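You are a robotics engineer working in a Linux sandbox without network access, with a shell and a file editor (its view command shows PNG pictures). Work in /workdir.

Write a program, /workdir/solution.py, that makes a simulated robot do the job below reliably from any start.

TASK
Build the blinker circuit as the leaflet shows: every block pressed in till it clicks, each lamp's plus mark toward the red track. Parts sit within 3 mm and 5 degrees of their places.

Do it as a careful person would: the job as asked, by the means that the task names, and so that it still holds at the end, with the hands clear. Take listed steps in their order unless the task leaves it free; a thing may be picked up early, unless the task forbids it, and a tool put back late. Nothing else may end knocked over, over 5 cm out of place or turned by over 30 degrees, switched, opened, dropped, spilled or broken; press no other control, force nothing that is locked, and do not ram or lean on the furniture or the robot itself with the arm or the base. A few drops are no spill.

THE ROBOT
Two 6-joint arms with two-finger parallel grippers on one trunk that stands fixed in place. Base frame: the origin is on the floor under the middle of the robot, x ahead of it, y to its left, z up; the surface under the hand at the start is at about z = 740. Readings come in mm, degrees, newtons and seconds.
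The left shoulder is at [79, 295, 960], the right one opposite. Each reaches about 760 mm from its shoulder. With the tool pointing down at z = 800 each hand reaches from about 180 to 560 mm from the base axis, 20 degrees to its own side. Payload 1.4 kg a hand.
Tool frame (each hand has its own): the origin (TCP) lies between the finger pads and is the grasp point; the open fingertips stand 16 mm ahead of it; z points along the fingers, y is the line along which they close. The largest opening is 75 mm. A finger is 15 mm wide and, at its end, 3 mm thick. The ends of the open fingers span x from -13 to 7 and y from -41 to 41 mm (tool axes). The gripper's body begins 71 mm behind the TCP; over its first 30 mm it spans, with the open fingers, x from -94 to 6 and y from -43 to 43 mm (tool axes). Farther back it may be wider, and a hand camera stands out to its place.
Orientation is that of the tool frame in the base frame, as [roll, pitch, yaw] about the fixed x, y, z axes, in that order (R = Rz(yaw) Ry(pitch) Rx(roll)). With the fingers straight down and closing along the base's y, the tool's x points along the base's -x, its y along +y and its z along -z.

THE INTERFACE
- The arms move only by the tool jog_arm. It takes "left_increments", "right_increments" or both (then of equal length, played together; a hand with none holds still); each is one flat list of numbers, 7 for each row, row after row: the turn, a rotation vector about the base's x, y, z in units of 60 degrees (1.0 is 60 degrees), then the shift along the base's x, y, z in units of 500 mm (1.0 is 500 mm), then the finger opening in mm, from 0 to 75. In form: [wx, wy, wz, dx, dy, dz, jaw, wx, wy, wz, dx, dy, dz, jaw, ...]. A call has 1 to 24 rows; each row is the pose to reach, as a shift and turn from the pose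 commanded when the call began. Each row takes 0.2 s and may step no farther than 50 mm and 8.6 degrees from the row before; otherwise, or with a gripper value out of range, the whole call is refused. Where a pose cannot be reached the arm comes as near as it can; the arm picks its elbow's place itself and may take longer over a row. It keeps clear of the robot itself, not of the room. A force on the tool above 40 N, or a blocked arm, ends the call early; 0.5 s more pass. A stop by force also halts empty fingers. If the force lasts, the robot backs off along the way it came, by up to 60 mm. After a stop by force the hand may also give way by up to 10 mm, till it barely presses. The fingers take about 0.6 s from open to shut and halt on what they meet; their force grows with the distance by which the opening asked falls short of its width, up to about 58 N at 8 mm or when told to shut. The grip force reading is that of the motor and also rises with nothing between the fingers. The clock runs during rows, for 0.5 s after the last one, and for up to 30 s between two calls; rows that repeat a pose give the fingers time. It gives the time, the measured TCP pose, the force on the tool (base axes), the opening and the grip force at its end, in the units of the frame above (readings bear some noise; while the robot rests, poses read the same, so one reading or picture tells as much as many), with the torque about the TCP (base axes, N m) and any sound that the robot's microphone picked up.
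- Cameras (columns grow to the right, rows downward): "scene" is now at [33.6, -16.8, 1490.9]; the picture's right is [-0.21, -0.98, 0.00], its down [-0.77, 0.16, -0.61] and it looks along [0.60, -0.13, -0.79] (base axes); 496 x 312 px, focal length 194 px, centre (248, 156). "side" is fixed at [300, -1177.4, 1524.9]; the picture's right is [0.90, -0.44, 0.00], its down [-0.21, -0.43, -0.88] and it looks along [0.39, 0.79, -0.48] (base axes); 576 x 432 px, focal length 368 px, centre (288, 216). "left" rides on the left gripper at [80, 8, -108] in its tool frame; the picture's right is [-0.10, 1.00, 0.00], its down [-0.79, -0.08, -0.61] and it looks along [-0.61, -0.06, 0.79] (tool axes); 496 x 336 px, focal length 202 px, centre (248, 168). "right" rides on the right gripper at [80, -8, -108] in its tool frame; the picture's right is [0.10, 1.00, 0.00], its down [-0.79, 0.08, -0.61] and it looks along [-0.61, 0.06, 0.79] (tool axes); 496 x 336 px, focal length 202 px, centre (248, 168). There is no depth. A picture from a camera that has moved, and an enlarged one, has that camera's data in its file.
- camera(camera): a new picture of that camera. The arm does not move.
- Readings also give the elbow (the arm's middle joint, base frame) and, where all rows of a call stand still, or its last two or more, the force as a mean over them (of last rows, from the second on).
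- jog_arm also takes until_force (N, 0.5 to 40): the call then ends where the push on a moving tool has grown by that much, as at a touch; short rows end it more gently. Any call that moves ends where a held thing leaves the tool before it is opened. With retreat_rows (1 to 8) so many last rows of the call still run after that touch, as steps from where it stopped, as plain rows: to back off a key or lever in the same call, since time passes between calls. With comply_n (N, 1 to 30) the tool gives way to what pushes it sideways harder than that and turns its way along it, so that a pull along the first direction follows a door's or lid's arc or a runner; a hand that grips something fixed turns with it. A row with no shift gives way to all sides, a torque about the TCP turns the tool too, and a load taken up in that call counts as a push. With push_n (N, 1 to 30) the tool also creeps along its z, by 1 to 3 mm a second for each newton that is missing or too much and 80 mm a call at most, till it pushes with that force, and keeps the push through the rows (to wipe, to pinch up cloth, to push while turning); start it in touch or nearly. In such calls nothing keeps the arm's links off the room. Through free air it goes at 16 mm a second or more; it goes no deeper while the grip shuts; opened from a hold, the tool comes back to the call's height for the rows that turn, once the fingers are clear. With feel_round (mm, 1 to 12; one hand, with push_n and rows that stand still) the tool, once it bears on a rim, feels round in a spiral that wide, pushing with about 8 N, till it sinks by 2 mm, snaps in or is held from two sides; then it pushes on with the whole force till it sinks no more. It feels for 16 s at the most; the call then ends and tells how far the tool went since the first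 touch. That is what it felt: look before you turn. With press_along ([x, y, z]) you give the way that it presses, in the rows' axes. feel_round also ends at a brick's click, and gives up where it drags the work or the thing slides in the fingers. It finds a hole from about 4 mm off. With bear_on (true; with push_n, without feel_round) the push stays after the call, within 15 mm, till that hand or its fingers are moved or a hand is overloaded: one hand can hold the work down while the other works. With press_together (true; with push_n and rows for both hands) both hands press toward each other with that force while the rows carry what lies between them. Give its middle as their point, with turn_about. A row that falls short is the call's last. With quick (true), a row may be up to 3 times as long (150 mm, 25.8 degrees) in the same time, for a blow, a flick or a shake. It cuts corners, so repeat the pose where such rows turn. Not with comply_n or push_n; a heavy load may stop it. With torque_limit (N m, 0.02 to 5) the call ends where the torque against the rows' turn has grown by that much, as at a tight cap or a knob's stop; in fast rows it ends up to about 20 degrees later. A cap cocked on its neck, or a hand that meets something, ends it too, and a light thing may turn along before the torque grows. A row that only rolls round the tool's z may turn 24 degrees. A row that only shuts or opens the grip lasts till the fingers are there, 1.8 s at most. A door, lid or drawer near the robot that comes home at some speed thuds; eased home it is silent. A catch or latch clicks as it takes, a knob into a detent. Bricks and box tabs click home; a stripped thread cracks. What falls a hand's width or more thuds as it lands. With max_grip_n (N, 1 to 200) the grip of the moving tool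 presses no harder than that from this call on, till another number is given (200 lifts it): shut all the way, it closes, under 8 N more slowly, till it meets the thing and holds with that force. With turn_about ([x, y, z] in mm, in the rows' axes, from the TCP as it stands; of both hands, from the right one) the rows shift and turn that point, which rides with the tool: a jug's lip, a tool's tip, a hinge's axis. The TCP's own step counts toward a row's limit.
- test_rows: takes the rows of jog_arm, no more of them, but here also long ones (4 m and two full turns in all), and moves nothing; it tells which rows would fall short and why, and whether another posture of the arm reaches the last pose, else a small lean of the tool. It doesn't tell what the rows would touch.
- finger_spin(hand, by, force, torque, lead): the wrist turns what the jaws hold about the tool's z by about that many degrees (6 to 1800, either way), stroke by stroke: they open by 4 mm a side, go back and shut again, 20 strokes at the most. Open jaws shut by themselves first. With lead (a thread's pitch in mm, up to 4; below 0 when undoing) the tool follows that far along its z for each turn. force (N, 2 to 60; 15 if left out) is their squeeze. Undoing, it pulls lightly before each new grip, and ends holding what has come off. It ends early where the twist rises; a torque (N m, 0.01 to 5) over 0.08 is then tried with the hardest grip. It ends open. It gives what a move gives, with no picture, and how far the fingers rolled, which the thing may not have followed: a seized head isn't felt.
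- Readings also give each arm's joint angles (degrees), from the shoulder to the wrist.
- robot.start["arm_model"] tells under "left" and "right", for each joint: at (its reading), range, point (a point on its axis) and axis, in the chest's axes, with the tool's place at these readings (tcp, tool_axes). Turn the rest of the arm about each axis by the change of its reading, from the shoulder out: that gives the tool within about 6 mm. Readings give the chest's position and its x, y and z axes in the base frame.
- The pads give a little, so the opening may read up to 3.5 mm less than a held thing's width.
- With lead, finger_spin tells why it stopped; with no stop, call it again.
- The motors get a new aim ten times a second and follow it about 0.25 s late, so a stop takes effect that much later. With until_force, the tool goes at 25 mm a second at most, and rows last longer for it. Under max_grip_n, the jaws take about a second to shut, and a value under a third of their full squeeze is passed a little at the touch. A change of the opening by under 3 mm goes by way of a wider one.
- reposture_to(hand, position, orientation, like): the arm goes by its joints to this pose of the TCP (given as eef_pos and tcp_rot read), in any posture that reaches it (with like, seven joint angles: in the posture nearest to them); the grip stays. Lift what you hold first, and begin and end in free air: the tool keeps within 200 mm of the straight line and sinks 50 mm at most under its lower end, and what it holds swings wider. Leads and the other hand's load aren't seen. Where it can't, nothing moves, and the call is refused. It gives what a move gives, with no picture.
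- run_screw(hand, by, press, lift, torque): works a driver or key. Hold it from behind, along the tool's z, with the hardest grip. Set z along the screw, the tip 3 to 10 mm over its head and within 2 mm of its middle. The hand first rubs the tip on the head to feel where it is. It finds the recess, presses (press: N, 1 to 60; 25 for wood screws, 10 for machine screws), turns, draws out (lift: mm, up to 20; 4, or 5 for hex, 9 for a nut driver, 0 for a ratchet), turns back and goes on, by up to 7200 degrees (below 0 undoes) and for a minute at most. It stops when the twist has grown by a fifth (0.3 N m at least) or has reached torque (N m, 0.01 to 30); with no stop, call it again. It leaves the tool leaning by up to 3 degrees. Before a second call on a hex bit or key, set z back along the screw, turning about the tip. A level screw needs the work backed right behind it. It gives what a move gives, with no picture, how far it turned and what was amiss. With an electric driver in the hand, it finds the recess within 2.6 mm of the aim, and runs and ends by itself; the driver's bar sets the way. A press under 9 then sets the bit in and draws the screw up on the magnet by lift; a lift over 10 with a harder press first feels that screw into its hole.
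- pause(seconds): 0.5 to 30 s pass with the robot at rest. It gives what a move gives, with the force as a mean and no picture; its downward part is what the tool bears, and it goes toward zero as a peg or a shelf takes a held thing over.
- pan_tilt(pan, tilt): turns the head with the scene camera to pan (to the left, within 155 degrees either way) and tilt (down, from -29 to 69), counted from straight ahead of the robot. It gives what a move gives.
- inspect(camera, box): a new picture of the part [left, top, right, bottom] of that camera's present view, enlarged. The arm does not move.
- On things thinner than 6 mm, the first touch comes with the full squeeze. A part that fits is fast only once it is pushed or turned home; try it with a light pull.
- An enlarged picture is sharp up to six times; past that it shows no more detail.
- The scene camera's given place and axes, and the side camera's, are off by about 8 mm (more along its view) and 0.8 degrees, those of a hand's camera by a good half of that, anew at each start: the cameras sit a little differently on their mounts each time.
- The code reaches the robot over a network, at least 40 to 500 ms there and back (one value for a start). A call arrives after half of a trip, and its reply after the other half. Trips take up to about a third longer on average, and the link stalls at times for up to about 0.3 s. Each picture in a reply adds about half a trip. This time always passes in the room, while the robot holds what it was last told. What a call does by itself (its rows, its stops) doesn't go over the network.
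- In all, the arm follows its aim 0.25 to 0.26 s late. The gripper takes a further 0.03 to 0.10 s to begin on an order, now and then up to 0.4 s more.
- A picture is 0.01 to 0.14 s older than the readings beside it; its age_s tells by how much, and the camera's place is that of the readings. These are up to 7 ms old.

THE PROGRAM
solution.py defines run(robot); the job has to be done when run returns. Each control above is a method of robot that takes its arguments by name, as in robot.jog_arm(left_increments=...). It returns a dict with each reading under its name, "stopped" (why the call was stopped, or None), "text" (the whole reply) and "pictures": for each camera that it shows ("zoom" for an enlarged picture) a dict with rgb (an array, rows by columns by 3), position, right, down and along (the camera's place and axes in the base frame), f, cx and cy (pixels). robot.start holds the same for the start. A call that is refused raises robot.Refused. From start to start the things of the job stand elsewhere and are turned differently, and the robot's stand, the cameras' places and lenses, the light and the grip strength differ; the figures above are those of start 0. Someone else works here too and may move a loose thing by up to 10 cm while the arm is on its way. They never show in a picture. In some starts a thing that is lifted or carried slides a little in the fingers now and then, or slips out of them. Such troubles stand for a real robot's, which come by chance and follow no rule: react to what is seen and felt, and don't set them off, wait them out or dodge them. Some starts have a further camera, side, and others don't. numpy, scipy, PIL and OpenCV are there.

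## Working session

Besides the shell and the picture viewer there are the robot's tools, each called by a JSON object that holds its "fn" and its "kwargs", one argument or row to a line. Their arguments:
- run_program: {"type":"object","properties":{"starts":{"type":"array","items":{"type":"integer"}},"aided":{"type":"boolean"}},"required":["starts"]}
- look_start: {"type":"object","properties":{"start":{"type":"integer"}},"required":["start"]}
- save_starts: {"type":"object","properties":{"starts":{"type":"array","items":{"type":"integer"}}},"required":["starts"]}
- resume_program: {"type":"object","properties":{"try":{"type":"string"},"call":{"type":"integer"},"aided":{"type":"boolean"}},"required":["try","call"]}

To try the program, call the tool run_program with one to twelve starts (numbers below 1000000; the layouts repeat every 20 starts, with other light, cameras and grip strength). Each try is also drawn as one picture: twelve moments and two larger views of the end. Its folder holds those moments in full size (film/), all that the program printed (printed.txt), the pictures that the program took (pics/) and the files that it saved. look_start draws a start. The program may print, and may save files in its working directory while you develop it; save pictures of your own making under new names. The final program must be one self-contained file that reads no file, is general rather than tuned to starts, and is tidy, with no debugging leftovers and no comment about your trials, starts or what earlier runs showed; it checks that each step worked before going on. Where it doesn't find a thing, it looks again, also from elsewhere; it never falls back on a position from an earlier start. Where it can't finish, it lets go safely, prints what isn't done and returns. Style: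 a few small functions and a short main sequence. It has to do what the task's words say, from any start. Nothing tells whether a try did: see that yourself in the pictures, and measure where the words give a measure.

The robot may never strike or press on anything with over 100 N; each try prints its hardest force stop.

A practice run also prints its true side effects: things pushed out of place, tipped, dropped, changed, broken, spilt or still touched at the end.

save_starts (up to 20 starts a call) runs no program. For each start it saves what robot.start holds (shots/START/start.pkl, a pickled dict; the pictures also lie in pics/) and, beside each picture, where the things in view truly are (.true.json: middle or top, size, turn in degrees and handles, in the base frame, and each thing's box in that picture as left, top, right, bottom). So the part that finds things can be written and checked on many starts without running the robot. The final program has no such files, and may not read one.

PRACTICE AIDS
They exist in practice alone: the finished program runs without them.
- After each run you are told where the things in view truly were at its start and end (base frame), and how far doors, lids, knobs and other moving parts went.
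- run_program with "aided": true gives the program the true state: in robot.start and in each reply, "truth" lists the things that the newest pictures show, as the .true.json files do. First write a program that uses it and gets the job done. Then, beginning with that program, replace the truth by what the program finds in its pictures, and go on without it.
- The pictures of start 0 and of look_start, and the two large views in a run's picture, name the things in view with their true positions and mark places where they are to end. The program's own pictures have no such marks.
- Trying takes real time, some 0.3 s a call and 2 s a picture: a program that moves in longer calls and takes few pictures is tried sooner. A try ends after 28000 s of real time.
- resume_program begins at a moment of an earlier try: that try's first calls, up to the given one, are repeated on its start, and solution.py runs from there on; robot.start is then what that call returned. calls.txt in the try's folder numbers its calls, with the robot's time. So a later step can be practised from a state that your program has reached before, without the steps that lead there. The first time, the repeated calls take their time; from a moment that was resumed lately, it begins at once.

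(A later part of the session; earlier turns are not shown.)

View /workdir/pics/m.png

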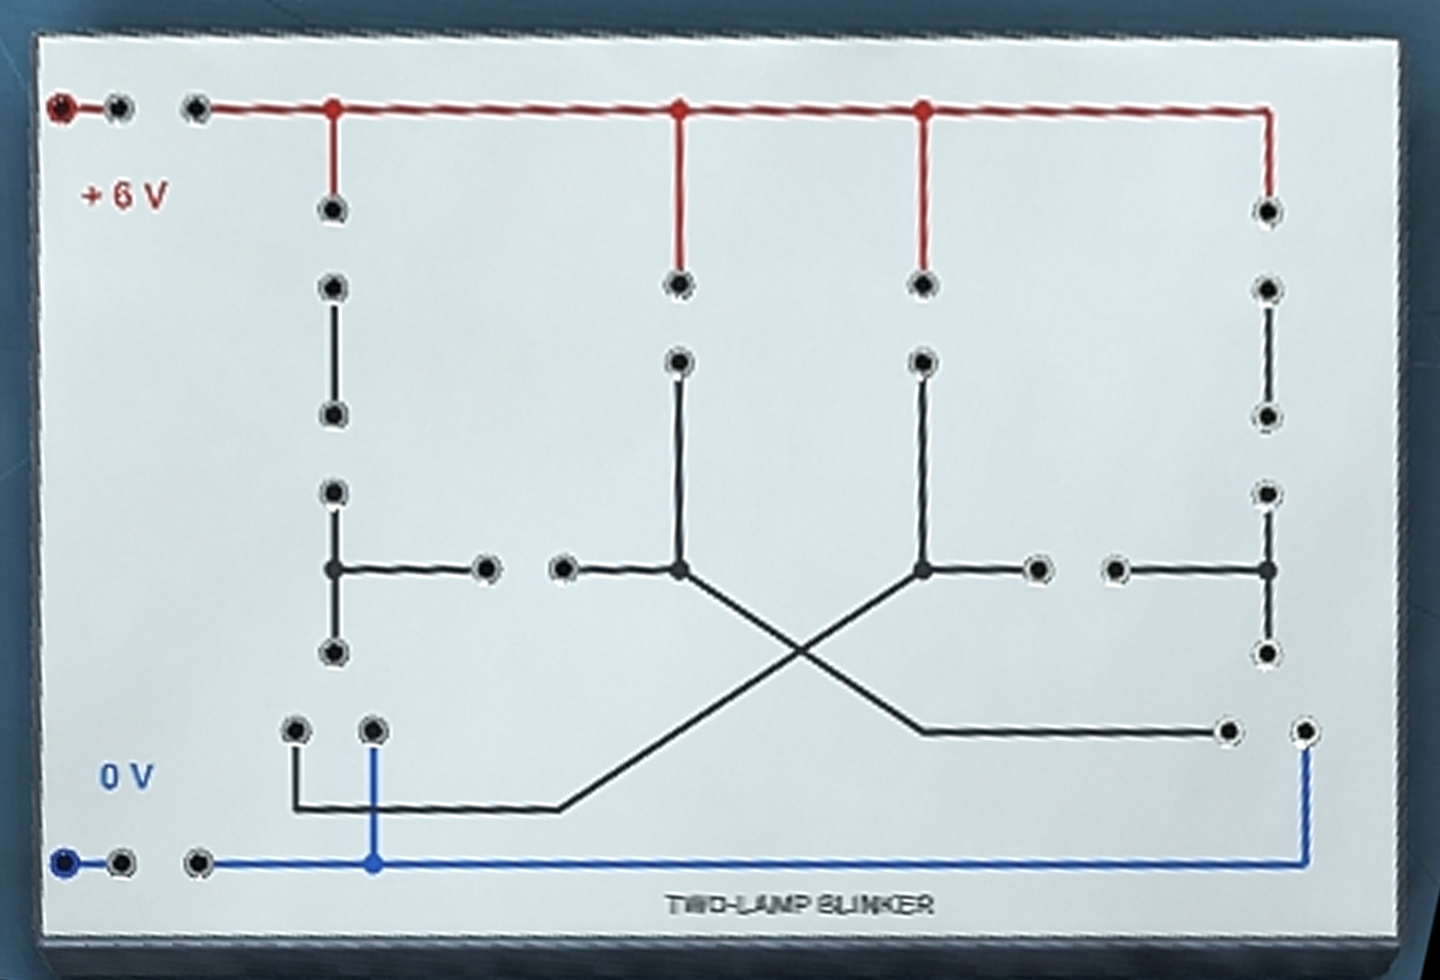

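```bash
cd /workdir; mkdir -p dev; cat > dev/kin.py <<'EOF'
import numpy as np
from scipy.spatial.transform import Rotation as Rot

def frame(R=np.eye(3), p=(0,0,0)):
    T=np.eye(4); T[:3,:3]=R; T[:3,3]=p; return T
def rot(v):
    return Rot.from_rotvec(v,degrees=True).as_matrix()
def twist(A,B):
    "shift and turn (deg) from A to B in base axes"
    return np.r_[B[:3,3]-A[:3,3], Rot.from_matrix(B[:3,:3]@A[:3,:3].T).as_rotvec(degrees=True)]
class Model:
    def __init__(s,start,hand):
        m=start['arm_model'][hand]
        keep=[i for i,a in enumerate(m['axis']) if np.any(a)]
        s.keep=keep
        C=np.array(start['chest axes']).T; c=np.array(start['chest position'])
        s.q0=np.array(m['at'])[keep]; s.lim=np.array(m['range'])[keep]
        s.pt=np.array(m['point'])[keep]@C.T+c
        s.ax=np.array(m['axis'])[keep]@C.T; s.ax/=np.linalg.norm(s.ax,axis=1)[:,None]
        s.T0=frame(Rot.from_matrix(C@np.array(m['tool_axes']).T).as_matrix(),C@m['tcp']+c)
    def fk(s,q,jac=False):
        T=np.eye(4); ax=[];pt=[]
        for a,p,d in zip(s.ax,s.pt,q-s.q0):
            ax.append(T[:3,:3]@a); pt.append(T[:3,:3]@p+T[:3,3])
            R=rot(a*d); T=T@frame(R,p-R@p)
        T=T@s.T0
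        if not jac: return T
        ax=np.array(ax); pt=np.array(pt)
        return T,np.vstack([np.radians(np.cross(ax,T[:3,3]-pt)).T,ax.T])
    def ik(s,T,q):
        q=np.array(q,float); W=np.array([1,1,1,4,4,4.])
        for i in range(60):
            A,J=s.fk(q,True); e=twist(A,T)*W
            if np.abs(e).max()<0.005: break
            J=J*W[:,None]
            d=np.linalg.solve(J.T@J+0.02*np.eye(6),J.T@e)
            q=np.clip(q+d*min(1,15/np.abs(d).max()),s.lim[:,0],s.lim[:,1])
        return q,np.abs(e).max()
EOF
cat > /tmp/a.py <<'EOF'
import sys; sys.path.insert(0,'dev')
from kin import *
import pickle
np.set_printoptions(precision=1,suppress=True,linewidth=200)
st=pickle.load(open('shots/13/start.pkl','rb'))
M={h:Model(st,h) for h in ('left','right')}
for r in pickle.load(open('runs/004_start13/log.pkl','rb')):
    if 'left_eef_pos' in r:
        q=np.array(r['left_joint angles'])[M['left'].keep]
        T=frame(Rot.from_euler('xyz',r['left_tcp_rot'],degrees=True).as_matrix(),r['left_eef_pos'])
        print(twist(M['left'].fk(q),T))
DOWN=np.diag([-1.,1,-1])
# name, src, dst, turn src->dst (deg), long axis dir at dst (deg)
jobs=[('TL',(496,215),(377,75),0,0),('TR',(336,-321),(377,-155),-90,0),
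('CL',(336,215),(407,28),0,90),('CR',(496,-321),(407,-108),0,90),
('YL',(336,281),(435,75),-90,0),('YR',(416,-255),(435,-155),0,0),
('BL',(416,281),(467,-10),0,0),('BR',(496,-255),(467,-70),-90,0),
('red',(416,-321),(485,75),0,0),('green',(416,215),(485,-155),-90,0),
('key',(336,-255),(520,118),0,90),('link',(496,281),(335,118),0,90)]
def reach(h,p,yaw,lean,z):
    T=frame(rot([0,0,yaw])@rot([0,-lean,0])@DOWN,(*p,z))
    sg=1 if h=='left' else -1
    b=np.degrees(np.arctan2(p[1]-300*sg,p[0]-60))
    d=(yaw-b+180)%360-180
    q,e=M[h].ik(T,[-sg*b,35,85,55,90,np.clip(sg*d,-110,110)])
    return q,e
for n,s,d,turn,la in jobs:
    print(n)
    for h in M:
        for yaw in (0,90,-90,180):
            out=[]
            for lean in (-10,0,10,20,30,40,50):
                res=[reach(h,p,y,lean,z) for p,y in ((s,yaw-turn),(d,yaw)) for z in (800,840)]
                if max(e for q,e in res)<0.1:
                    Q=np.array([q for q,e in res])
                    out.append(f"{lean}:(e{Q[:,2].min():.0f} w{88-np.abs(Q[:,3]).max():.0f} r{118-np.abs(Q[:,5]).max():.0f})")
            if out: print('   ',h,'yaw',yaw,'short' if (yaw-la)%180==0 else 'LONG ',' '.join(out))
EOF
python3 /tmp/a.py
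```

```text
[ 0.3  0.1  0.2 -0.1 -0.1  0.1]
[ 0.4  0.2  0.2 -0.   0.   0.1]
[ 0.   0.1  0.2  0.1  0.  -0. ]
[-0.   0.3 -0.1  0.1  0.1  0.1]
[ 0.1  0.7 -0.  -0.   0.1  0. ]
TL
    left yaw 0 short 0:(e55 w19 r86) 10:(e75 w37 r84) 20:(e91 w54 r83) 30:(e105 w68 r82) 40:(e117 w80 r83) 50:(e128 w61 r84)
    left yaw 90 LONG  -10:(e81 w32 r2)
    left yaw -90 LONG  -10:(e67 w22 r48) 0:(e72 w26 r44) 10:(e76 w29 r41) 20:(e79 w32 r38) 30:(e81 w33 r34) 40:(e81 w33 r30) 50:(e81 w31 r25)
TR
    right yaw 0 short -10:(e84 w23 r39) 0:(e96 w36 r33) 10:(e108 w44 r27) 20:(e118 w41 r20) 30:(e123 w37 r13) 40:(e120 w31 r4)
    right yaw -90 LONG  -10:(e106 w31 r15) 0:(e113 w42 r10) 10:(e108 w36 r5)
CL
    left yaw 0 LONG  -10:(e40 w4 r85) 0:(e62 w21 r83) 10:(e77 w36 r81) 20:(e89 w49 r80) 30:(e101 w62 r80) 40:(e111 w70 r81) 50:(e120 w50 r83)
    left yaw -90 short -10:(e50 w10 r58) 0:(e65 w23 r53) 10:(e77 w34 r48) 20:(e87 w44 r43) 30:(e96 w50 r37) 40:(e103 w50 r31) 50:(e110 w48 r23)
    right yaw 0 LONG  50:(e37 w34 r56)
    right yaw 90 short 30:(e38 w38 r71) 40:(e64 w61 r72) 50:(e80 w78 r74)
CR
    right yaw 0 LONG  0:(e59 w20 r92) 10:(e78 w38 r90) 20:(e94 w55 r89) 30:(e108 w70 r89) 40:(e120 w78 r90) 50:(e131 w59 r92)
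    right yaw 90 short -10:(e78 w24 r35) 0:(e79 w29 r31) 10:(e79 w28 r27) 20:(e78 w26 r23) 30:(e75 w23 r18) 40:(e71 w17 r12) 50:(e66 w10 r5)
    right yaw -90 short -10:(e76 w27 r9) 0:(e78 w29 r5) 10:(e79 w29 r1)
YL
    left yaw 0 short -10:(e39 w3 r39) 0:(e62 w22 r33) 10:(e78 w37 r27) 20:(e92 w41 r20) 30:(e104 w37 r13) 40:(e114 w32 r4)
    left yaw -90 LONG  -10:(e57 w15 r67) 0:(e69 w25 r64) 10:(e78 w34 r61) 20:(e87 w42 r59) 30:(e94 w49 r57) 40:(e100 w57 r56) 50:(e105 w45 r56)
    right yaw 0 short 50:(e52 w69 r77)
YR
    left yaw -90 LONG  50:(e26 w53 r84)
    right yaw 0 short -10:(e60 w12 r100) 0:(e77 w28 r99) 10:(e91 w43 r98) 20:(e104 w57 r97) 30:(e116 w72 r97) 40:(e126 w71 r98) 50:(e136 w51 r99)
    right yaw 90 LONG  -10:(e79 w26 r46) 0:(e86 w32 r42) 10:(e91 w37 r38) 20:(e96 w40 r33) 30:(e100 w40 r28) 40:(e103 w37 r22) 50:(e104 w33 r15)
    right yaw -90 LONG  -10:(e100 w41 r17) 0:(e96 w36 r13) 10:(e92 w30 r9) 20:(e86 w23 r4)
BL
    left yaw 0 short 10:(e34 w16 r82) 20:(e60 w36 r81) 30:(e76 w52 r81) 40:(e89 w68 r83) 50:(e100 w51 r85)
    left yaw -90 LONG  10:(e34 w14 r33) 20:(e55 w30 r29) 30:(e68 w37 r23) 40:(e79 w33 r17) 50:(e88 w27 r9)
BR
    right yaw 0 short 0:(e41 w12 r40) 10:(e65 w29 r36) 20:(e79 w30 r32) 30:(e80 w29 r28) 40:(e79 w27 r23) 50:(e77 w23 r17)
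    right yaw -90 LONG  0:(e58 w20 r3)
red
    right yaw 0 short 30:(e43 w36 r78) 40:(e63 w55 r79) 50:(e77 w51 r82)
    right yaw 90 LONG  30:(e35 w29 r16) 40:(e57 w27 r9) 50:(e70 w19 r0)
green
    left yaw -90 LONG  50:(e46 w54 r80)
    right yaw 0 short 50:(e54 w64 r89)
key
    left yaw -90 short 40:(e42 w38 r45) 50:(e65 w43 r44)
    right yaw 0 LONG  50:(e48 w47 r81)
    right yaw 90 short 50:(e38 w38 r11)
link
    left yaw 0 LONG  0:(e59 w20 r88) 10:(e78 w38 r86) 20:(e94 w55 r85) 30:(e108 w72 r84) 40:(e120 w78 r83) 50:(e131 w59 r84)
    left yaw 90 short -10:(e79 w29 r6) 0:(e79 w29 r1)
    left yaw -90 short -10:(e76 w27 r40) 0:(e78 w29 r36) 10:(e79 w29 r32) 20:(e79 w29 r28) 30:(e78 w27 r24) 40:(e76 w24 r19) 50:(e73 w18 r12)
```

```bash
cd /workdir; cat > dev/base.py <<'EOF'
import numpy as np, pickle
from kin import *
DOWN=np.diag([-1.,1,-1])
def pose(r,h):
    return frame(Rot.from_euler('xyz',r[h+'_tcp_rot'],degrees=True).as_matrix(),r[h+'_eef_pos'])
def tool(p,yaw=0,lean=0):
    return frame(rot([0,0,yaw])@rot([0,-lean,0])@DOWN,p)
class Arm:
    def __init__(s,robot,h,log):
        s.robot=robot;s.h=h;s.log=log;s.r=robot.start;s.cmd=pose(s.r,h);s.jaw=75;s.m=Model(robot.start,h)
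    def go(s,T,jaw=None,step=35,hold=0,**kw):
        if jaw is not None: s.jaw=jaw
        t=twist(s.cmd,T)
        n=int(max(np.ceil(np.linalg.norm(t[:3])/step),np.ceil(np.linalg.norm(t[3:])/7),1))
        rows=[]
        for i in list(range(1,n+1))+[n]*hold:
            rows+=list(t[3:]*i/n/60)+list(t[:3]*i/n/500)+[s.jaw]
        s.r=s.robot.jog_arm(**{s.h+'_increments':[float(v) for v in rows]},**kw)
        s.cmd=T.copy(); s.log.append(('move',s.h,T.copy(),s.r))
        return s.r
    def look(s,box=None,cam=None):
        cam=cam or s.h
        r=s.robot.camera(camera=cam) if box is None else s.robot.inspect(camera=cam,box=box)
        p=list(r['pictures'].values())[0]
        s.log.append(('pic',cam,p,s.r,r.get('truth')))
        return p
EOF
cat > solution.py <<'EOF'
import sys; sys.path.insert(0,'/workdir/dev')
from base import *
def run(robot):
    log=[('start',robot.start)]
    rng=np.random.default_rng(1)
    A={h:Arm(robot,h,log) for h in ('left','right')}
    A['right'].go(tool((300,-400,950)));A['left'].go(tool((300,400,950)))
    for h,sg in (('left',1),('right',-1)):
        a=A[h]
        for (x,y,z,yaw,lean) in [(380,200,900,0,10),(377,95,840,0,15),(377,95,810,0,15),(435,95,830,0,20),(485,95,820,0,20),(467,20,830,0,25),(407,50,830,-90,20),(407,50,880,-60,10),(335,140,830,-90,15),(520,140,830,-90,15),(400,100,950,-20,0),(330,50,900,-30,5),(330,50,850,-30,20)]:
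            T=tool((x,sg*y-20,z),sg*yaw,lean)
            a.go(T,hold=2); a.look(); a.look([124,20,372,188])
            for k in range(4):
                d=rng.normal(size=6)*[4,4,3,1,1,1]
                T2=frame(rot(d[3:])@T[:3,:3],T[:3,3]+d[:3]+[0,0,3])
                a.go(T2,hold=k%2*3)
            a.look()
        a.go(tool((300,sg*400,950)))
    pickle.dump(log,open('log.pkl','wb'))
EOF
```

```text
(no output)
```

{"fn": "run_program", "kwargs": {
  "starts": [13,8]
}}

```text
start 13: the program ran to its end; ended at 254 s after 212 calls; force stops 0; side effects: none; picture: runs/005_start13/film.png
truly, at the start (base frame, mm): transistor block middle [496.0, 215.0, 774.0], turned -90.0 degrees; transistor block middle [336.0, -321.0, 774.0], turned 0.0 degrees; capacitor block middle [336.0, 215.0, 776.0], turned -90.0 degrees; capacitor block middle [496.0, -321.0, 776.0], turned -90.0 degrees; yellow resistor block middle [416.0, -255.0, 773.0], turned -90.0 degrees; yellow resistor block middle [336.0, 281.0, 773.0], turned 0.0 degrees; blue resistor block middle [416.0, 281.0, 773.0], turned -90.0 degrees; blue resistor block middle [496.0, -255.0, 773.0], turned 0.0 degrees; red lamp block middle [416.0, -321.0, 776.0], turned -90.0 degrees; green lamp block middle [416.0, 215.0, 776.0], turned 0.0 degrees; key block middle [336.0, -255.0, 774.0], turned -90.0 degrees; bridge block middle [496.0, 281.0, 770.0], turned -90.0 degrees; knurled nut middle [519.0, -445.0, 757.0], turned 180.0 degrees; black banana plug middle [520.0, 488.0, 746.0], turned 112.0 degrees; black banana plug middle [520.0, 528.0, 746.0], turned 91.0 degrees; yellow banana plug middle [520.0, 464.0, 746.0], turned 91.0 degrees
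truly, at the end (base frame, mm): transistor block middle [496.0, 215.0, 774.0], turned -90.0 degrees; transistor block middle [336.0, -321.0, 774.0], turned 0.0 degrees; capacitor block middle [336.0, 215.0, 776.0], turned -90.0 degrees; capacitor block middle [496.0, -321.0, 776.0], turned -90.0 degrees; yellow resistor block middle [416.0, -255.0, 773.0], turned -90.0 degrees; yellow resistor block middle [336.0, 281.0, 773.0], turned 0.0 degrees; blue resistor block middle [416.0, 281.0, 773.0], turned -90.0 degrees; blue resistor block middle [496.0, -255.0, 773.0], turned 0.0 degrees; red lamp block middle [416.0, -321.0, 776.0], turned -90.0 degrees; green lamp block middle [416.0, 215.0, 776.0], turned 0.0 degrees; key block middle [336.0, -255.0, 774.0], turned -90.0 degrees; bridge block middle [496.0, 281.0, 770.0], turned -90.0 degrees; knurled nut middle [519.0, -445.0, 757.0], turned 180.0 degrees; red banana plug middle [520.0, 400.0, 746.0], turned 117.0 degrees; yellow banana plug middle [520.0, 424.0, 746.0], turned -95.0 degrees; red banana plug middle [520.0, 360.0, 746.0], turned 94.0 degrees

start 8: the program ran to its end; ended at 188 s after 212 calls; force stops 0; side effects: none; picture: runs/005_start8/film.png
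truly, at the start (base frame, mm): transistor block middle [496.0, 215.0, 774.0], turned -90.0 degrees; transistor block middle [336.0, -321.0, 774.0], turned 0.0 degrees; capacitor block middle [336.0, 215.0, 776.0], turned -90.0 degrees; capacitor block middle [496.0, -321.0, 776.0], turned -90.0 degrees; yellow resistor block middle [416.0, -255.0, 773.0], turned -90.0 degrees; yellow resistor block middle [336.0, 281.0, 773.0], turned 0.0 degrees; blue resistor block middle [416.0, 281.0, 773.0], turned -90.0 degrees; blue resistor block middle [496.0, -255.0, 773.0], turned 0.0 degrees; red lamp block middle [416.0, -321.0, 776.0], turned -90.0 degrees; green lamp block middle [416.0, 215.0, 776.0], turned 0.0 degrees; key block middle [336.0, -255.0, 774.0], turned -90.0 degrees; bridge block middle [496.0, 281.0, 770.0], turned -90.0 degrees; knurled nut middle [519.0, -445.0, 757.0], turned 180.0 degrees; socket panel middle [426.0, -20.0, 762.0], turned -90.0 degrees; blue work board middle [416.0, -20.0, 753.0], turned -90.0 degrees; red banana plug middle [520.0, 360.0, 746.0], turned 94.0 degrees
truly, at the end (base frame, mm): transistor block middle [496.0, 215.0, 774.0], turned -90.0 degrees; transistor block middle [336.0, -321.0, 774.0], turned 0.0 degrees; capacitor block middle [336.0, 215.0, 776.0], turned -90.0 degrees; capacitor block middle [496.0, -321.0, 776.0], turned -90.0 degrees; yellow resistor block middle [416.0, -255.0, 773.0], turned -90.0 degrees; yellow resistor block middle [336.0, 281.0, 773.0], turned 0.0 degrees; blue resistor block middle [416.0, 281.0, 773.0], turned -90.0 degrees; blue resistor block middle [496.0, -255.0, 773.0], turned 0.0 degrees; red lamp block middle [416.0, -321.0, 776.0], turned -90.0 degrees; green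 lamp block middle [416.0, 215.0, 776.0], turned 0.0 degrees; key block middle [336.0, -255.0, 774.0], turned -90.0 degrees; bridge block middle [496.0, 281.0, 770.0], turned -90.0 degrees; knurled nut middle [519.0, -445.0, 757.0], turned 180.0 degrees; yellow banana plug middle [520.0, 464.0, 746.0], turned 91.0 degrees; black banana plug middle [520.0, 488.0, 746.0], turned 112.0 degrees; class computer middle [641.0, -540.0, 777.0], turned 0.0 degrees
```

```bash
cd /workdir; ls runs
```

```text
002_start13
003_start13
004_start13
005_start13
005_start8
```

```bash
cd /workdir; cat > /tmp/a.py <<'EOF'
import sys; sys.path.insert(0,'dev')
from base import *
np.set_printoptions(precision=2,suppress=True,linewidth=200)
from PIL import Image, ImageDraw
W=Image.new('RGB',(1800,1000),'white');D=ImageDraw.Draw(W)
for ri,run in enumerate(('005_start13','005_start8')):
  log=pickle.load(open(f'runs/{run}/log.pkl','rb'))
  st=log[0][1]
  for hi,h in enumerate(('left','right')):
    M=Model(st,h); qp=M.q0; rows=[]
    for e in log:
        if e[0]=='move' and e[1]==h:
            r=e[3]; qr=np.array(r[h+'_joint angles'])[M.keep]
            q,_=M.ik(pose(r,h),qr); qc,err=M.ik(e[2],qr)
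            _,J=M.fk(q,True); J=J.copy(); J[:3]*=180/np.pi/1000
            tau=J.T@np.r_[r[h+'_contact_force'],r[h+'_wrist_torque']]
            rows.append(np.r_[qc-qp,qc-q,tau,err]); 
            if ri==0 and hi==0 and 10<len(rows)<32: print(qc-qp,'|',qc-q,'|',tau,r['stopped'])
            qp=q
    rows=np.array(rows)
    print(run,h,'maxerr',rows[:,-1].max())
    for j in range(6):
        A=np.c_[rows[:,6+j],np.ones(len(rows))]; c=np.linalg.lstsq(A,rows[:,12+j],rcond=None)[0]
        print('  j',j,'tau/deg',c,'res',np.std(A@c-rows[:,12+j]).round(3))
        ox,oy=j*300+150,(ri*2+hi)*250+125
        D.line([ox-140,oy,ox+140,oy],fill='gray');D.line([ox,oy-120,ox,oy+120],fill='gray')
        for s in (-1,1): D.line([ox-140,oy-50*s,ox+140,oy-50*s],fill=(220,220,220))
        for a,b in zip(rows[:,j],rows[:,6+j]):
            x=ox+np.clip(a,-6,6)*22;y=oy-b*50; D.ellipse([x-2,y-2,x+2,y+2],fill='blue')
W.save('pics/m.png')
EOF
python3 /tmp/a.py
```

```text
[-0.44 -1.07 -0.01 -0.76 -0.55 -1.02] | [-0.2  -0.85  0.15 -0.12 -0.52 -0.83] | [ 0.35  0.27 -0.11 -0.28 -0.11  0.11] None
[-0.7   2.04  3.98 -6.92 -0.57 -0.82] | [-0.72  0.64  0.64 -0.93 -0.54 -0.83] | [ 0.22 -0.75 -0.41  0.05 -0.05 -0.01] None
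[-1.83  0.25  0.24 -0.19 -1.95 -2.19] | [-0.79  0.14  0.4  -0.23 -1.07 -1.37] | [ 0.29 -0.24 -0.22 -0.06 -0.13  0.1 ] None
[ 0.85  0.11  0.05 -0.82  1.08  0.03] | [ 0.28  0.13  0.01 -0.73  0.83  0.16] | [-0.13  0.25  0.64  0.45 -0.01 -0.08] None
[-0.85  0.08  1.56 -1.8  -1.14 -0.71] | [-0.52  0.12  0.61 -0.82 -0.69 -0.67] | [ 0.39 -0.59 -0.65 -0.23 -0.15  0.09] None
[-0.58  1.47 -1.2   1.25 -0.14 -0.69] | [-0.49  0.99 -1.04  0.8  -0.2  -0.72] | [ 0.37  0.94  2.29  1.45 -0.2  -0.05] None
[ -3.2    4.04 -11.08   1.94   2.31  -3.89] | [-0.39  1.36 -1.48  1.07  0.56 -0.76] | [ 0.1   0.55  1.76  1.22 -0.15 -0.04] None
[-0.17  0.19 -0.46  1.11  1.09 -2.27] | [-0.18  0.18 -0.42  0.7   0.87 -0.94] | [ 0.42  0.14  0.5   0.3  -0.25  0.07] None
[ 0.21 -0.09 -0.14 -0.66  1.15 -0.32] | [-0.03 -0.07 -0.14 -0.52  0.62 -0.24] | [-0.13 -0.01 -0.16 -0.12 -0.01 -0.01] None
[-1.29  1.89 -2.66  1.84 -0.46  0.55] | [-0.36  1.52 -1.2   1.07 -0.32  0.54] | [-0.12  0.53  1.64  1.16  0.02 -0.1 ] None
[-0.46  1.7  -1.94  1.58 -1.66 -2.03] | [-0.4   1.45 -1.42  1.06 -0.44 -0.63] | [ 0.08  0.91  2.25  1.49  0.   -0.09] None
[ -2.92  10.62 -14.04   3.65   0.2   -1.1 ] | [ 0.03  1.66 -1.61  0.87  0.01 -0.56] | [ 0.23  0.87  2.27  1.69 -0.07 -0.04] None
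[ 0.3   1.35 -0.67 -0.01  0.93  0.34] | [ 0.08  1.39 -0.7  -0.04  0.67  0.23] | [-0.09  0.15  0.81  0.72 -0.04 -0.1 ] None
[-0.21  0.15 -0.34  0.21 -0.01 -2.4 ] | [-0.07  0.19 -0.39  0.32 -0.06 -0.57] | [-0.22 -0.39 -0.3  -0.11  0.06  0.  ] None
[-0.3   3.1  -4.34  2.21  0.09  1.66] | [-0.27  1.68 -1.51  1.1  -0.01  0.53] | [ 0.18  1.03  2.6   1.94 -0.05 -0.22] None
[ 0.33 -0.27  2.1  -1.11  0.78  0.71] | [ 0.2  -0.15  0.2  -0.56  0.84  0.75] | [-0.45 -0.26 -0.91 -0.68  0.12 -0.04] None
[ 9.61  2.58 -6.29  1.41  5.45  8.58] | [-0.2   1.39 -1.12  0.77  0.7   0.18] | [-0.39  0.84  2.16  1.67  0.08 -0.24] None
[-0.51  6.16 -9.28  6.31 -0.76 -0.73] | [-0.45  1.19 -0.68  1.54 -0.76 -0.7 ] | [ 0.02  0.67  2.03  1.71  0.04 -0.15] None
[-0.02 -5.37 10.64 -5.79  0.76  0.9 ] | [-0.13 -1.68  0.65 -0.79  0.71  0.38] | [ 0.11 -0.65 -1.85 -1.41 -0.09  0.12] None
[-0.44 -1.42 -0.23 -0.79 -0.18 -1.26] | [-0.28 -1.35 -0.34 -0.55 -0.07 -0.97] | [ 0.51  0.72 -0.12 -0.42 -0.23  0.18] None
[ 0.73  1.8  -5.59  3.54  2.12  0.32] | [ 0.35  0.91 -0.16  0.27  0.74  0.21] | [-0.66  1.14  2.19  1.61  0.15 -0.25] None
005_start13 left maxerr 0.003863858187344249
  j 0 tau/deg [-0.55 -0.01] res 0.256
  j 1 tau/deg [0.3  0.24] res 0.551
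  j 2 tau/deg [-1.36 -0.11] res 0.881
  j 3 tau/deg [0.78 0.19] res 0.832
  j 4 tau/deg [ 0.03 -0.01] res 0.125
  j 5 tau/deg [-0.09 -0.03] res 0.123
005_start13 right maxerr 0.002317231995159981
  j 0 tau/deg [-0.64 -0.  ] res 0.247
  j 1 tau/deg [0.32 0.1 ] res 0.518
  j 2 tau/deg [-1.58 -0.12] res 0.769
  j 3 tau/deg [0.92 0.17] res 0.871
  j 4 tau/deg [ 0. -0.] res 0.134
  j 5 tau/deg [-0.09 -0.03] res 0.12
005_start8 left maxerr 0.0019598943536607294
  j 0 tau/deg [-0.53  0.04] res 0.239
  j 1 tau/deg [0.32 0.18] res 0.595
  j 2 tau/deg [-1.8  -0.33] res 0.721
  j 3 tau/deg [1.   0.02] res 0.9
  j 4 tau/deg [ 0.01 -0.02] res 0.103
  j 5 tau/deg [-0.09 -0.02] res 0.13
005_start8 right maxerr 0.0018223931616603295
  j 0 tau/deg [-0.42  0.01] res 0.248
  j 1 tau/deg [0.28 0.09] res 0.472
  j 2 tau/deg [-1.49 -0.01] res 0.777
  j 3 tau/deg [0.73 0.16] res 0.888
  j 4 tau/deg [ 0.01 -0.  ] res 0.111
  j 5 tau/deg [-0.09 -0.02] res 0.111
```

View /workdir/pics/m.png

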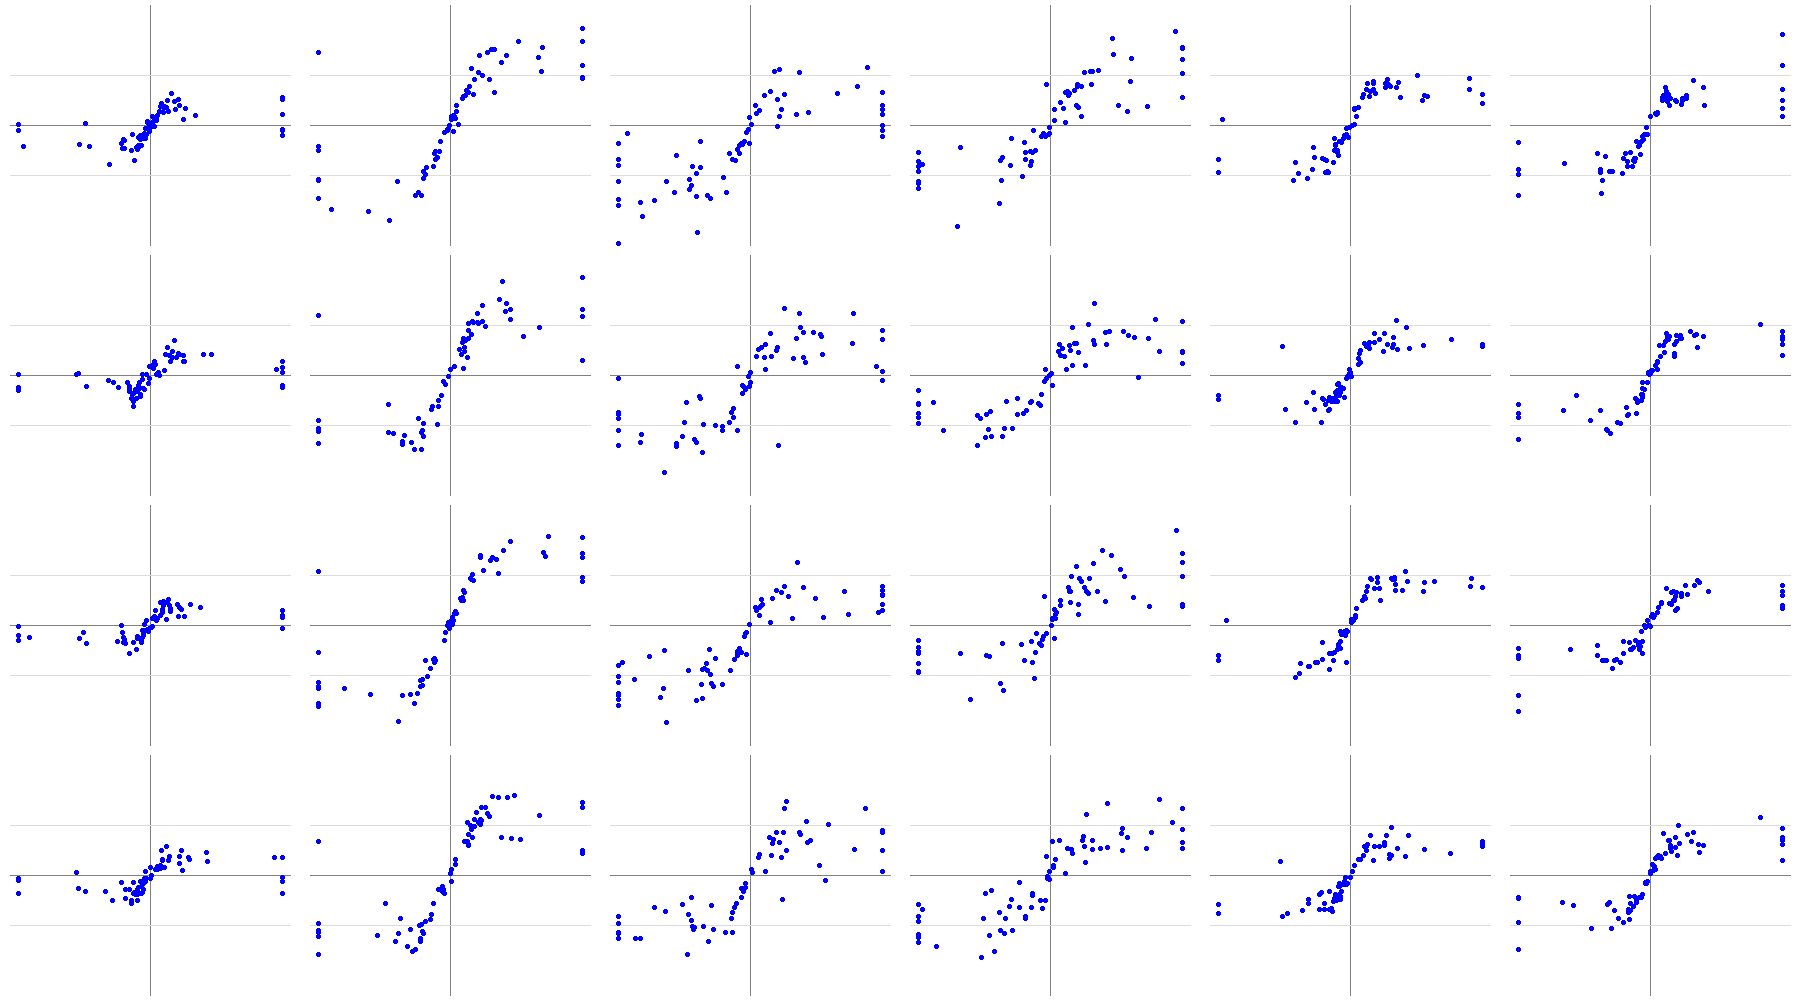

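```bash
cd /workdir; cat > solution.py <<'EOF'
import sys; sys.path.insert(0,'/workdir/dev')
from base import *
np.set_printoptions(precision=2,suppress=True,linewidth=200)
def run(robot):
    log=[('start',robot.start)]
    rng=np.random.default_rng(1)
    a=Arm(robot,'left',log); M=a.m
    def q(): return M.ik(pose(a.r,'left'),np.array(a.r['left_joint angles'])[M.keep])[0]
    def path(qs):
        rows=[]
        for qq in qs:
            T=M.fk(qq); t=twist(a.cmd,T); rows+=list(t[3:]/60)+list(t[:3]/500)+[30]
        a.r=robot.jog_arm(left_increments=[float(v) for v in rows]); a.cmd=T
    T=tool((435,75,860),0,20)
    a.go(T,hold=2)
    q0,_=M.ik(T,q()); out=[]
    for k in range(4):
        out.append(('p',q0.copy(),q(),a.r['t'])); a.r=robot.pause(seconds=1+2*k)
    qc=q0.copy()
    for s in [1]*14+[-1]*24+[1]*24:
        qc=qc+0.2*s; path([qc]); out.append(('s',qc.copy(),q(),a.r['t']))
    for k in range(3):
        a.r=robot.pause(seconds=1+2*k); out.append(('p',qc.copy(),q(),a.r['t']))
    band=np.array([.5,1.5,1.1,1.1,.9,.8])
    for rep in (1,2):
      for k in range(8):
        qc=q0+rng.normal(size=6)*1.0
        n=20//rep
        path([qc+band*(-1)**i*(1.8-1.2*i/n) for i in range(n) for _ in range(rep)]+[qc]); out.append(('d%d'%rep,qc.copy(),q(),a.r['t']))
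    pickle.dump(out,open('out.pkl','wb'))
EOF
```

```text
(no output)
```

{"fn": "run_program", "kwargs": {
  "starts": [13]
}}

```text
start 13: the program crashed; ended at 103 s after 71 calls; force stops 0; side effects: none; picture: runs/006_start13/film.png
truly, at the start (base frame, mm): transistor block middle [496.0, 215.0, 774.0], turned -90.0 degrees; transistor block middle [336.0, -321.0, 774.0], turned 0.0 degrees; capacitor block middle [336.0, 215.0, 776.0], turned -90.0 degrees; capacitor block middle [496.0, -321.0, 776.0], turned -90.0 degrees; yellow resistor block middle [416.0, -255.0, 773.0], turned -90.0 degrees; yellow resistor block middle [336.0, 281.0, 773.0], turned 0.0 degrees; blue resistor block middle [416.0, 281.0, 773.0], turned -90.0 degrees; blue resistor block middle [496.0, -255.0, 773.0], turned 0.0 degrees; red lamp block middle [416.0, -321.0, 776.0], turned -90.0 degrees; green lamp block middle [416.0, 215.0, 776.0], turned 0.0 degrees; key block middle [336.0, -255.0, 774.0], turned -90.0 degrees; bridge block middle [496.0, 281.0, 770.0], turned -90.0 degrees; knurled nut middle [519.0, -445.0, 757.0], turned 180.0 degrees; black banana plug middle [520.0, 488.0, 746.0], turned 112.0 degrees; black banana plug middle [520.0, 528.0, 746.0], turned 91.0 degrees; yellow banana plug middle [520.0, 464.0, 746.0], turned 91.0 degrees
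truly, at the end (base frame, mm): transistor block middle [496.0, 215.0, 774.0], turned -90.0 degrees; transistor block middle [336.0, -321.0, 774.0], turned 0.0 degrees; capacitor block middle [336.0, 215.0, 776.0], turned -90.0 degrees; capacitor block middle [496.0, -321.0, 776.0], turned -90.0 degrees; yellow resistor block middle [416.0, -255.0, 773.0], turned -90.0 degrees; yellow resistor block middle [336.0, 281.0, 773.0], turned 0.0 degrees; blue resistor block middle [416.0, 281.0, 773.0], turned -90.0 degrees; blue resistor block middle [496.0, -255.0, 773.0], turned 0.0 degrees; red lamp block middle [416.0, -321.0, 776.0], turned -90.0 degrees; green lamp block middle [416.0, 215.0, 776.0], turned 0.0 degrees; key block middle [336.0, -255.0, 774.0], turned -90.0 degrees; bridge block middle [496.0, 281.0, 770.0], turned -90.0 degrees; socket panel middle [426.0, -20.0, 762.0], turned -90.0 degrees; blue work board middle [416.0, -20.0, 753.0], turned -90.0 degrees; blinker leaflet middle [712.0, 68.0, 873.0], turned -82.0 degrees; knurled nut middle [519.0, -445.0, 757.0], turned 180.0 degrees
Traceback (most recent call last):
  File "solution.py", line 29, in run
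    path([qc+band*(-1)**i*(1.8-1.2*i/n) for i in range(n) for _ in range(rep)]+[qc]); out.append(('d%d'%rep,qc.copy(),q(),a.r['t']))
    ~~~~^^^^^^^^^^^^^^^^^^^^^^^^^^^^^^^^^^^^^^^^^^^^^^^^^^^^^^^^^^^^^^^^^^^^^^^^^^^^
  File "solution.py", line 13, in path
    a.r=robot.jog_arm(left_increments=[float(v) for v in rows]); a.cmd=T
        ~~~~~~~~~~~~~^^^^^^^^^^^^^^^^^^^^^^^^^^^^^^^^^^^^^^^^^^
Refused: row 2 steps farther than a row can; nothing moved
```

```bash
cd /workdir; d=$(ls -d runs/* | tail -1); cat > /tmp/a.py <<EOF
import pickle,numpy as np
from PIL import Image, ImageDraw
np.set_printoptions(precision=2,suppress=True,linewidth=200)
o=pickle.load(open('$d/out.pkl','rb'))
q0=o[0][1]
for k,c,q,t in o:
    if k!='s': print(k,t,c-q)
W=Image.new('RGB',(1500,700),'white');D=ImageDraw.Draw(W)
for j in range(6):
    ox,oy=j%3*500+250,j//3*350+175
    D.line([ox-240,oy,ox+240,oy],fill='gray');D.line([ox,oy-170,ox,oy+170],fill='gray')
    P=[(ox+(c-q0)[j]*70,oy-(q-q0)[j]*70) for k,c,q,t in o if k=='s']
    D.line(P,fill='red')
    for x,y in P: D.ellipse([x-2,y-2,x+2,y+2],fill='blue')
W.save('pics/m.png')
EOF
python3 /tmp/a.py
```

```text
Traceback (most recent call last):
  File "/tmp/a.py", line 4, in <module>
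    o=pickle.load(open('runs/006_start13/out.pkl','rb'))
                  ~~~~^^^^^^^^^^^^^^^^^^^^^^^^^^^^^^^^^
FileNotFoundError: [Errno 2] No such file or directory: 'runs/006_start13/out.pkl'
```

View /workdir/pics/m.png

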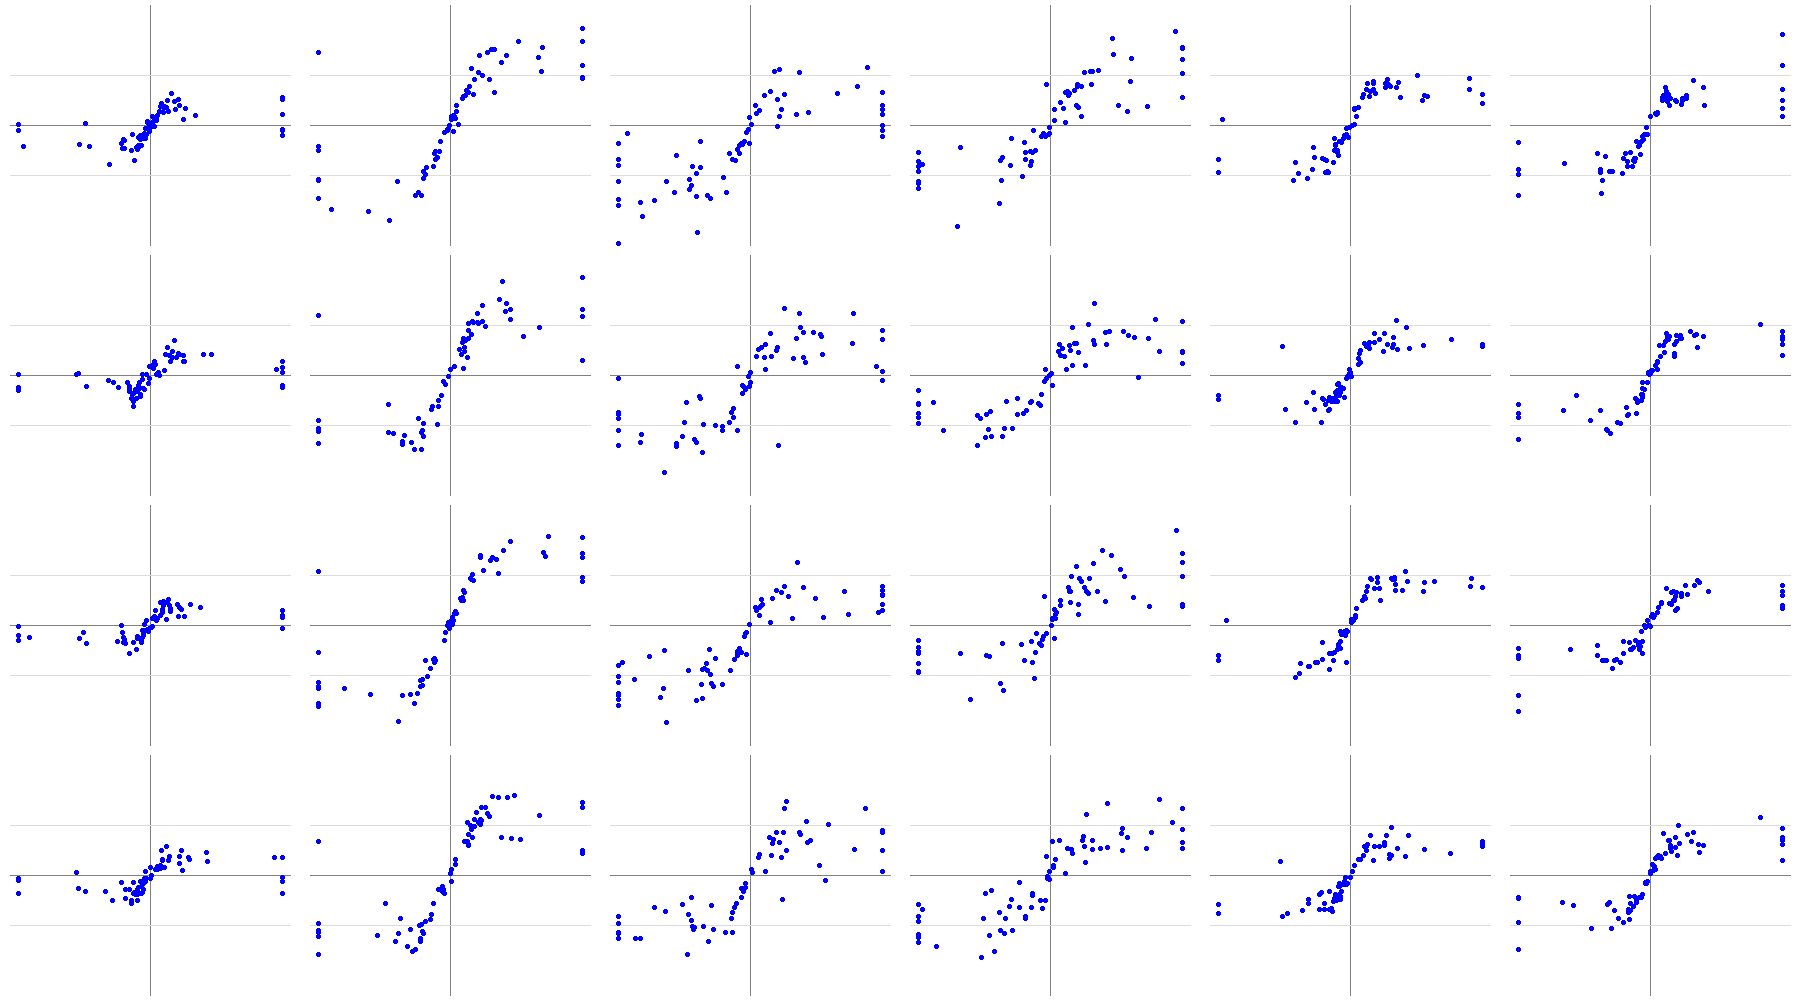

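```bash
cd /workdir; python3 - <<'EOF'
s=open('solution.py').read()
s=s.replace("band=np.array([.5,1.5,1.1,1.1,.9,.8])","band=np.array([.5,1.5,-1.1,1.1,.9,.8])\n    pickle.dump(out,open('out.pkl','wb'))")
s=s.replace("range(8)","range(5)").replace("[1]*14+[-1]*24+[1]*24","[1]*10+[-1]*22+[1]*20")
open('solution.py','w').write(s)
EOF
```

```text
(no output)
```

{"fn": "run_program", "kwargs": {
  "starts": [13]
}}

```text
start 13: the program ran to its end; ended at 143 s after 70 calls; force stops 0; side effects: none; picture: runs/007_start13/film.png
truly, at the start (base frame, mm): transistor block middle [496.0, 215.0, 774.0], turned -90.0 degrees; transistor block middle [336.0, -321.0, 774.0], turned 0.0 degrees; capacitor block middle [336.0, 215.0, 776.0], turned -90.0 degrees; capacitor block middle [496.0, -321.0, 776.0], turned -90.0 degrees; yellow resistor block middle [416.0, -255.0, 773.0], turned -90.0 degrees; yellow resistor block middle [336.0, 281.0, 773.0], turned 0.0 degrees; blue resistor block middle [416.0, 281.0, 773.0], turned -90.0 degrees; blue resistor block middle [496.0, -255.0, 773.0], turned 0.0 degrees; red lamp block middle [416.0, -321.0, 776.0], turned -90.0 degrees; green lamp block middle [416.0, 215.0, 776.0], turned 0.0 degrees; key block middle [336.0, -255.0, 774.0], turned -90.0 degrees; bridge block middle [496.0, 281.0, 770.0], turned -90.0 degrees; knurled nut middle [519.0, -445.0, 757.0], turned 180.0 degrees; black banana plug middle [520.0, 488.0, 746.0], turned 112.0 degrees; black banana plug middle [520.0, 528.0, 746.0], turned 91.0 degrees; yellow banana plug middle [520.0, 464.0, 746.0], turned 91.0 degrees
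truly, at the end (base frame, mm): transistor block middle [496.0, 215.0, 774.0], turned -90.0 degrees; transistor block middle [336.0, -321.0, 774.0], turned 0.0 degrees; capacitor block middle [336.0, 215.0, 776.0], turned -90.0 degrees; capacitor block middle [496.0, -321.0, 776.0], turned -90.0 degrees; yellow resistor block middle [416.0, -255.0, 773.0], turned -90.0 degrees; yellow resistor block middle [336.0, 281.0, 773.0], turned 0.0 degrees; blue resistor block middle [416.0, 281.0, 773.0], turned -90.0 degrees; blue resistor block middle [496.0, -255.0, 773.0], turned 0.0 degrees; red lamp block middle [416.0, -321.0, 776.0], turned -90.0 degrees; green lamp block middle [416.0, 215.0, 776.0], turned 0.0 degrees; key block middle [336.0, -255.0, 774.0], turned -90.0 degrees; bridge block middle [496.0, 281.0, 770.0], turned -90.0 degrees; socket panel middle [426.0, -20.0, 762.0], turned -90.0 degrees; blue work board middle [416.0, -20.0, 753.0], turned -90.0 degrees; blinker leaflet middle [712.0, 68.0, 873.0], turned -82.0 degrees; knurled nut middle [519.0, -445.0, 757.0], turned 180.0 degrees
```

```bash
cd /workdir; sed -i 's/006_start13/007_start13/' /tmp/a.py; python3 /tmp/a.py
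```

```text
p 3.9 [ 0.14  1.07 -1.09 -0.56  0.81  0.5 ]
p 5.8 [ 0.11  0.98 -0.91 -0.71  0.69  0.37]
p 9.7 [ 0.11  1.01 -0.96 -0.56  0.72  0.39]
p 15.5 [ 0.11  0.86 -0.72 -0.65  0.72  0.39]
p 81.8 [0.28 1.25 0.47 0.66 0.77 0.49]
p 85.6 [0.22 1.26 0.31 0.77 0.7  0.52]
p 91.5 [0.22 1.22 0.26 0.76 0.75 0.5 ]
d1 96.6 [-0.08 -0.38 -0.25 -0.21 -0.03 -0.08]
d1 101.6 [-0.02 -0.51 -0.07 -0.06 -0.14 -0.05]
d1 107.0 [-0.19 -0.68 -0.21 -0.21 -0.14 -0.44]
d1 112.2 [-0.19 -0.58 -0.11 -0.02  0.22  0.12]
d1 117.2 [-0.01 -0.32 -0.38  0.05 -0.09 -0.09]
d2 122.3 [-0.04  0.04 -0.66  0.28 -0.05  0.07]
d2 127.4 [-0.1   0.22 -1.03  0.54  0.04 -0.1 ]
d2 132.5 [-0.04 -0.24  0.   -0.28 -0.04 -0.02]
d2 137.6 [ 0.04  0.17 -0.12 -0.26  0.1   0.09]
d2 142.7 [ 0.1  -0.11 -0.08 -0.06  0.03 -0.12]
```

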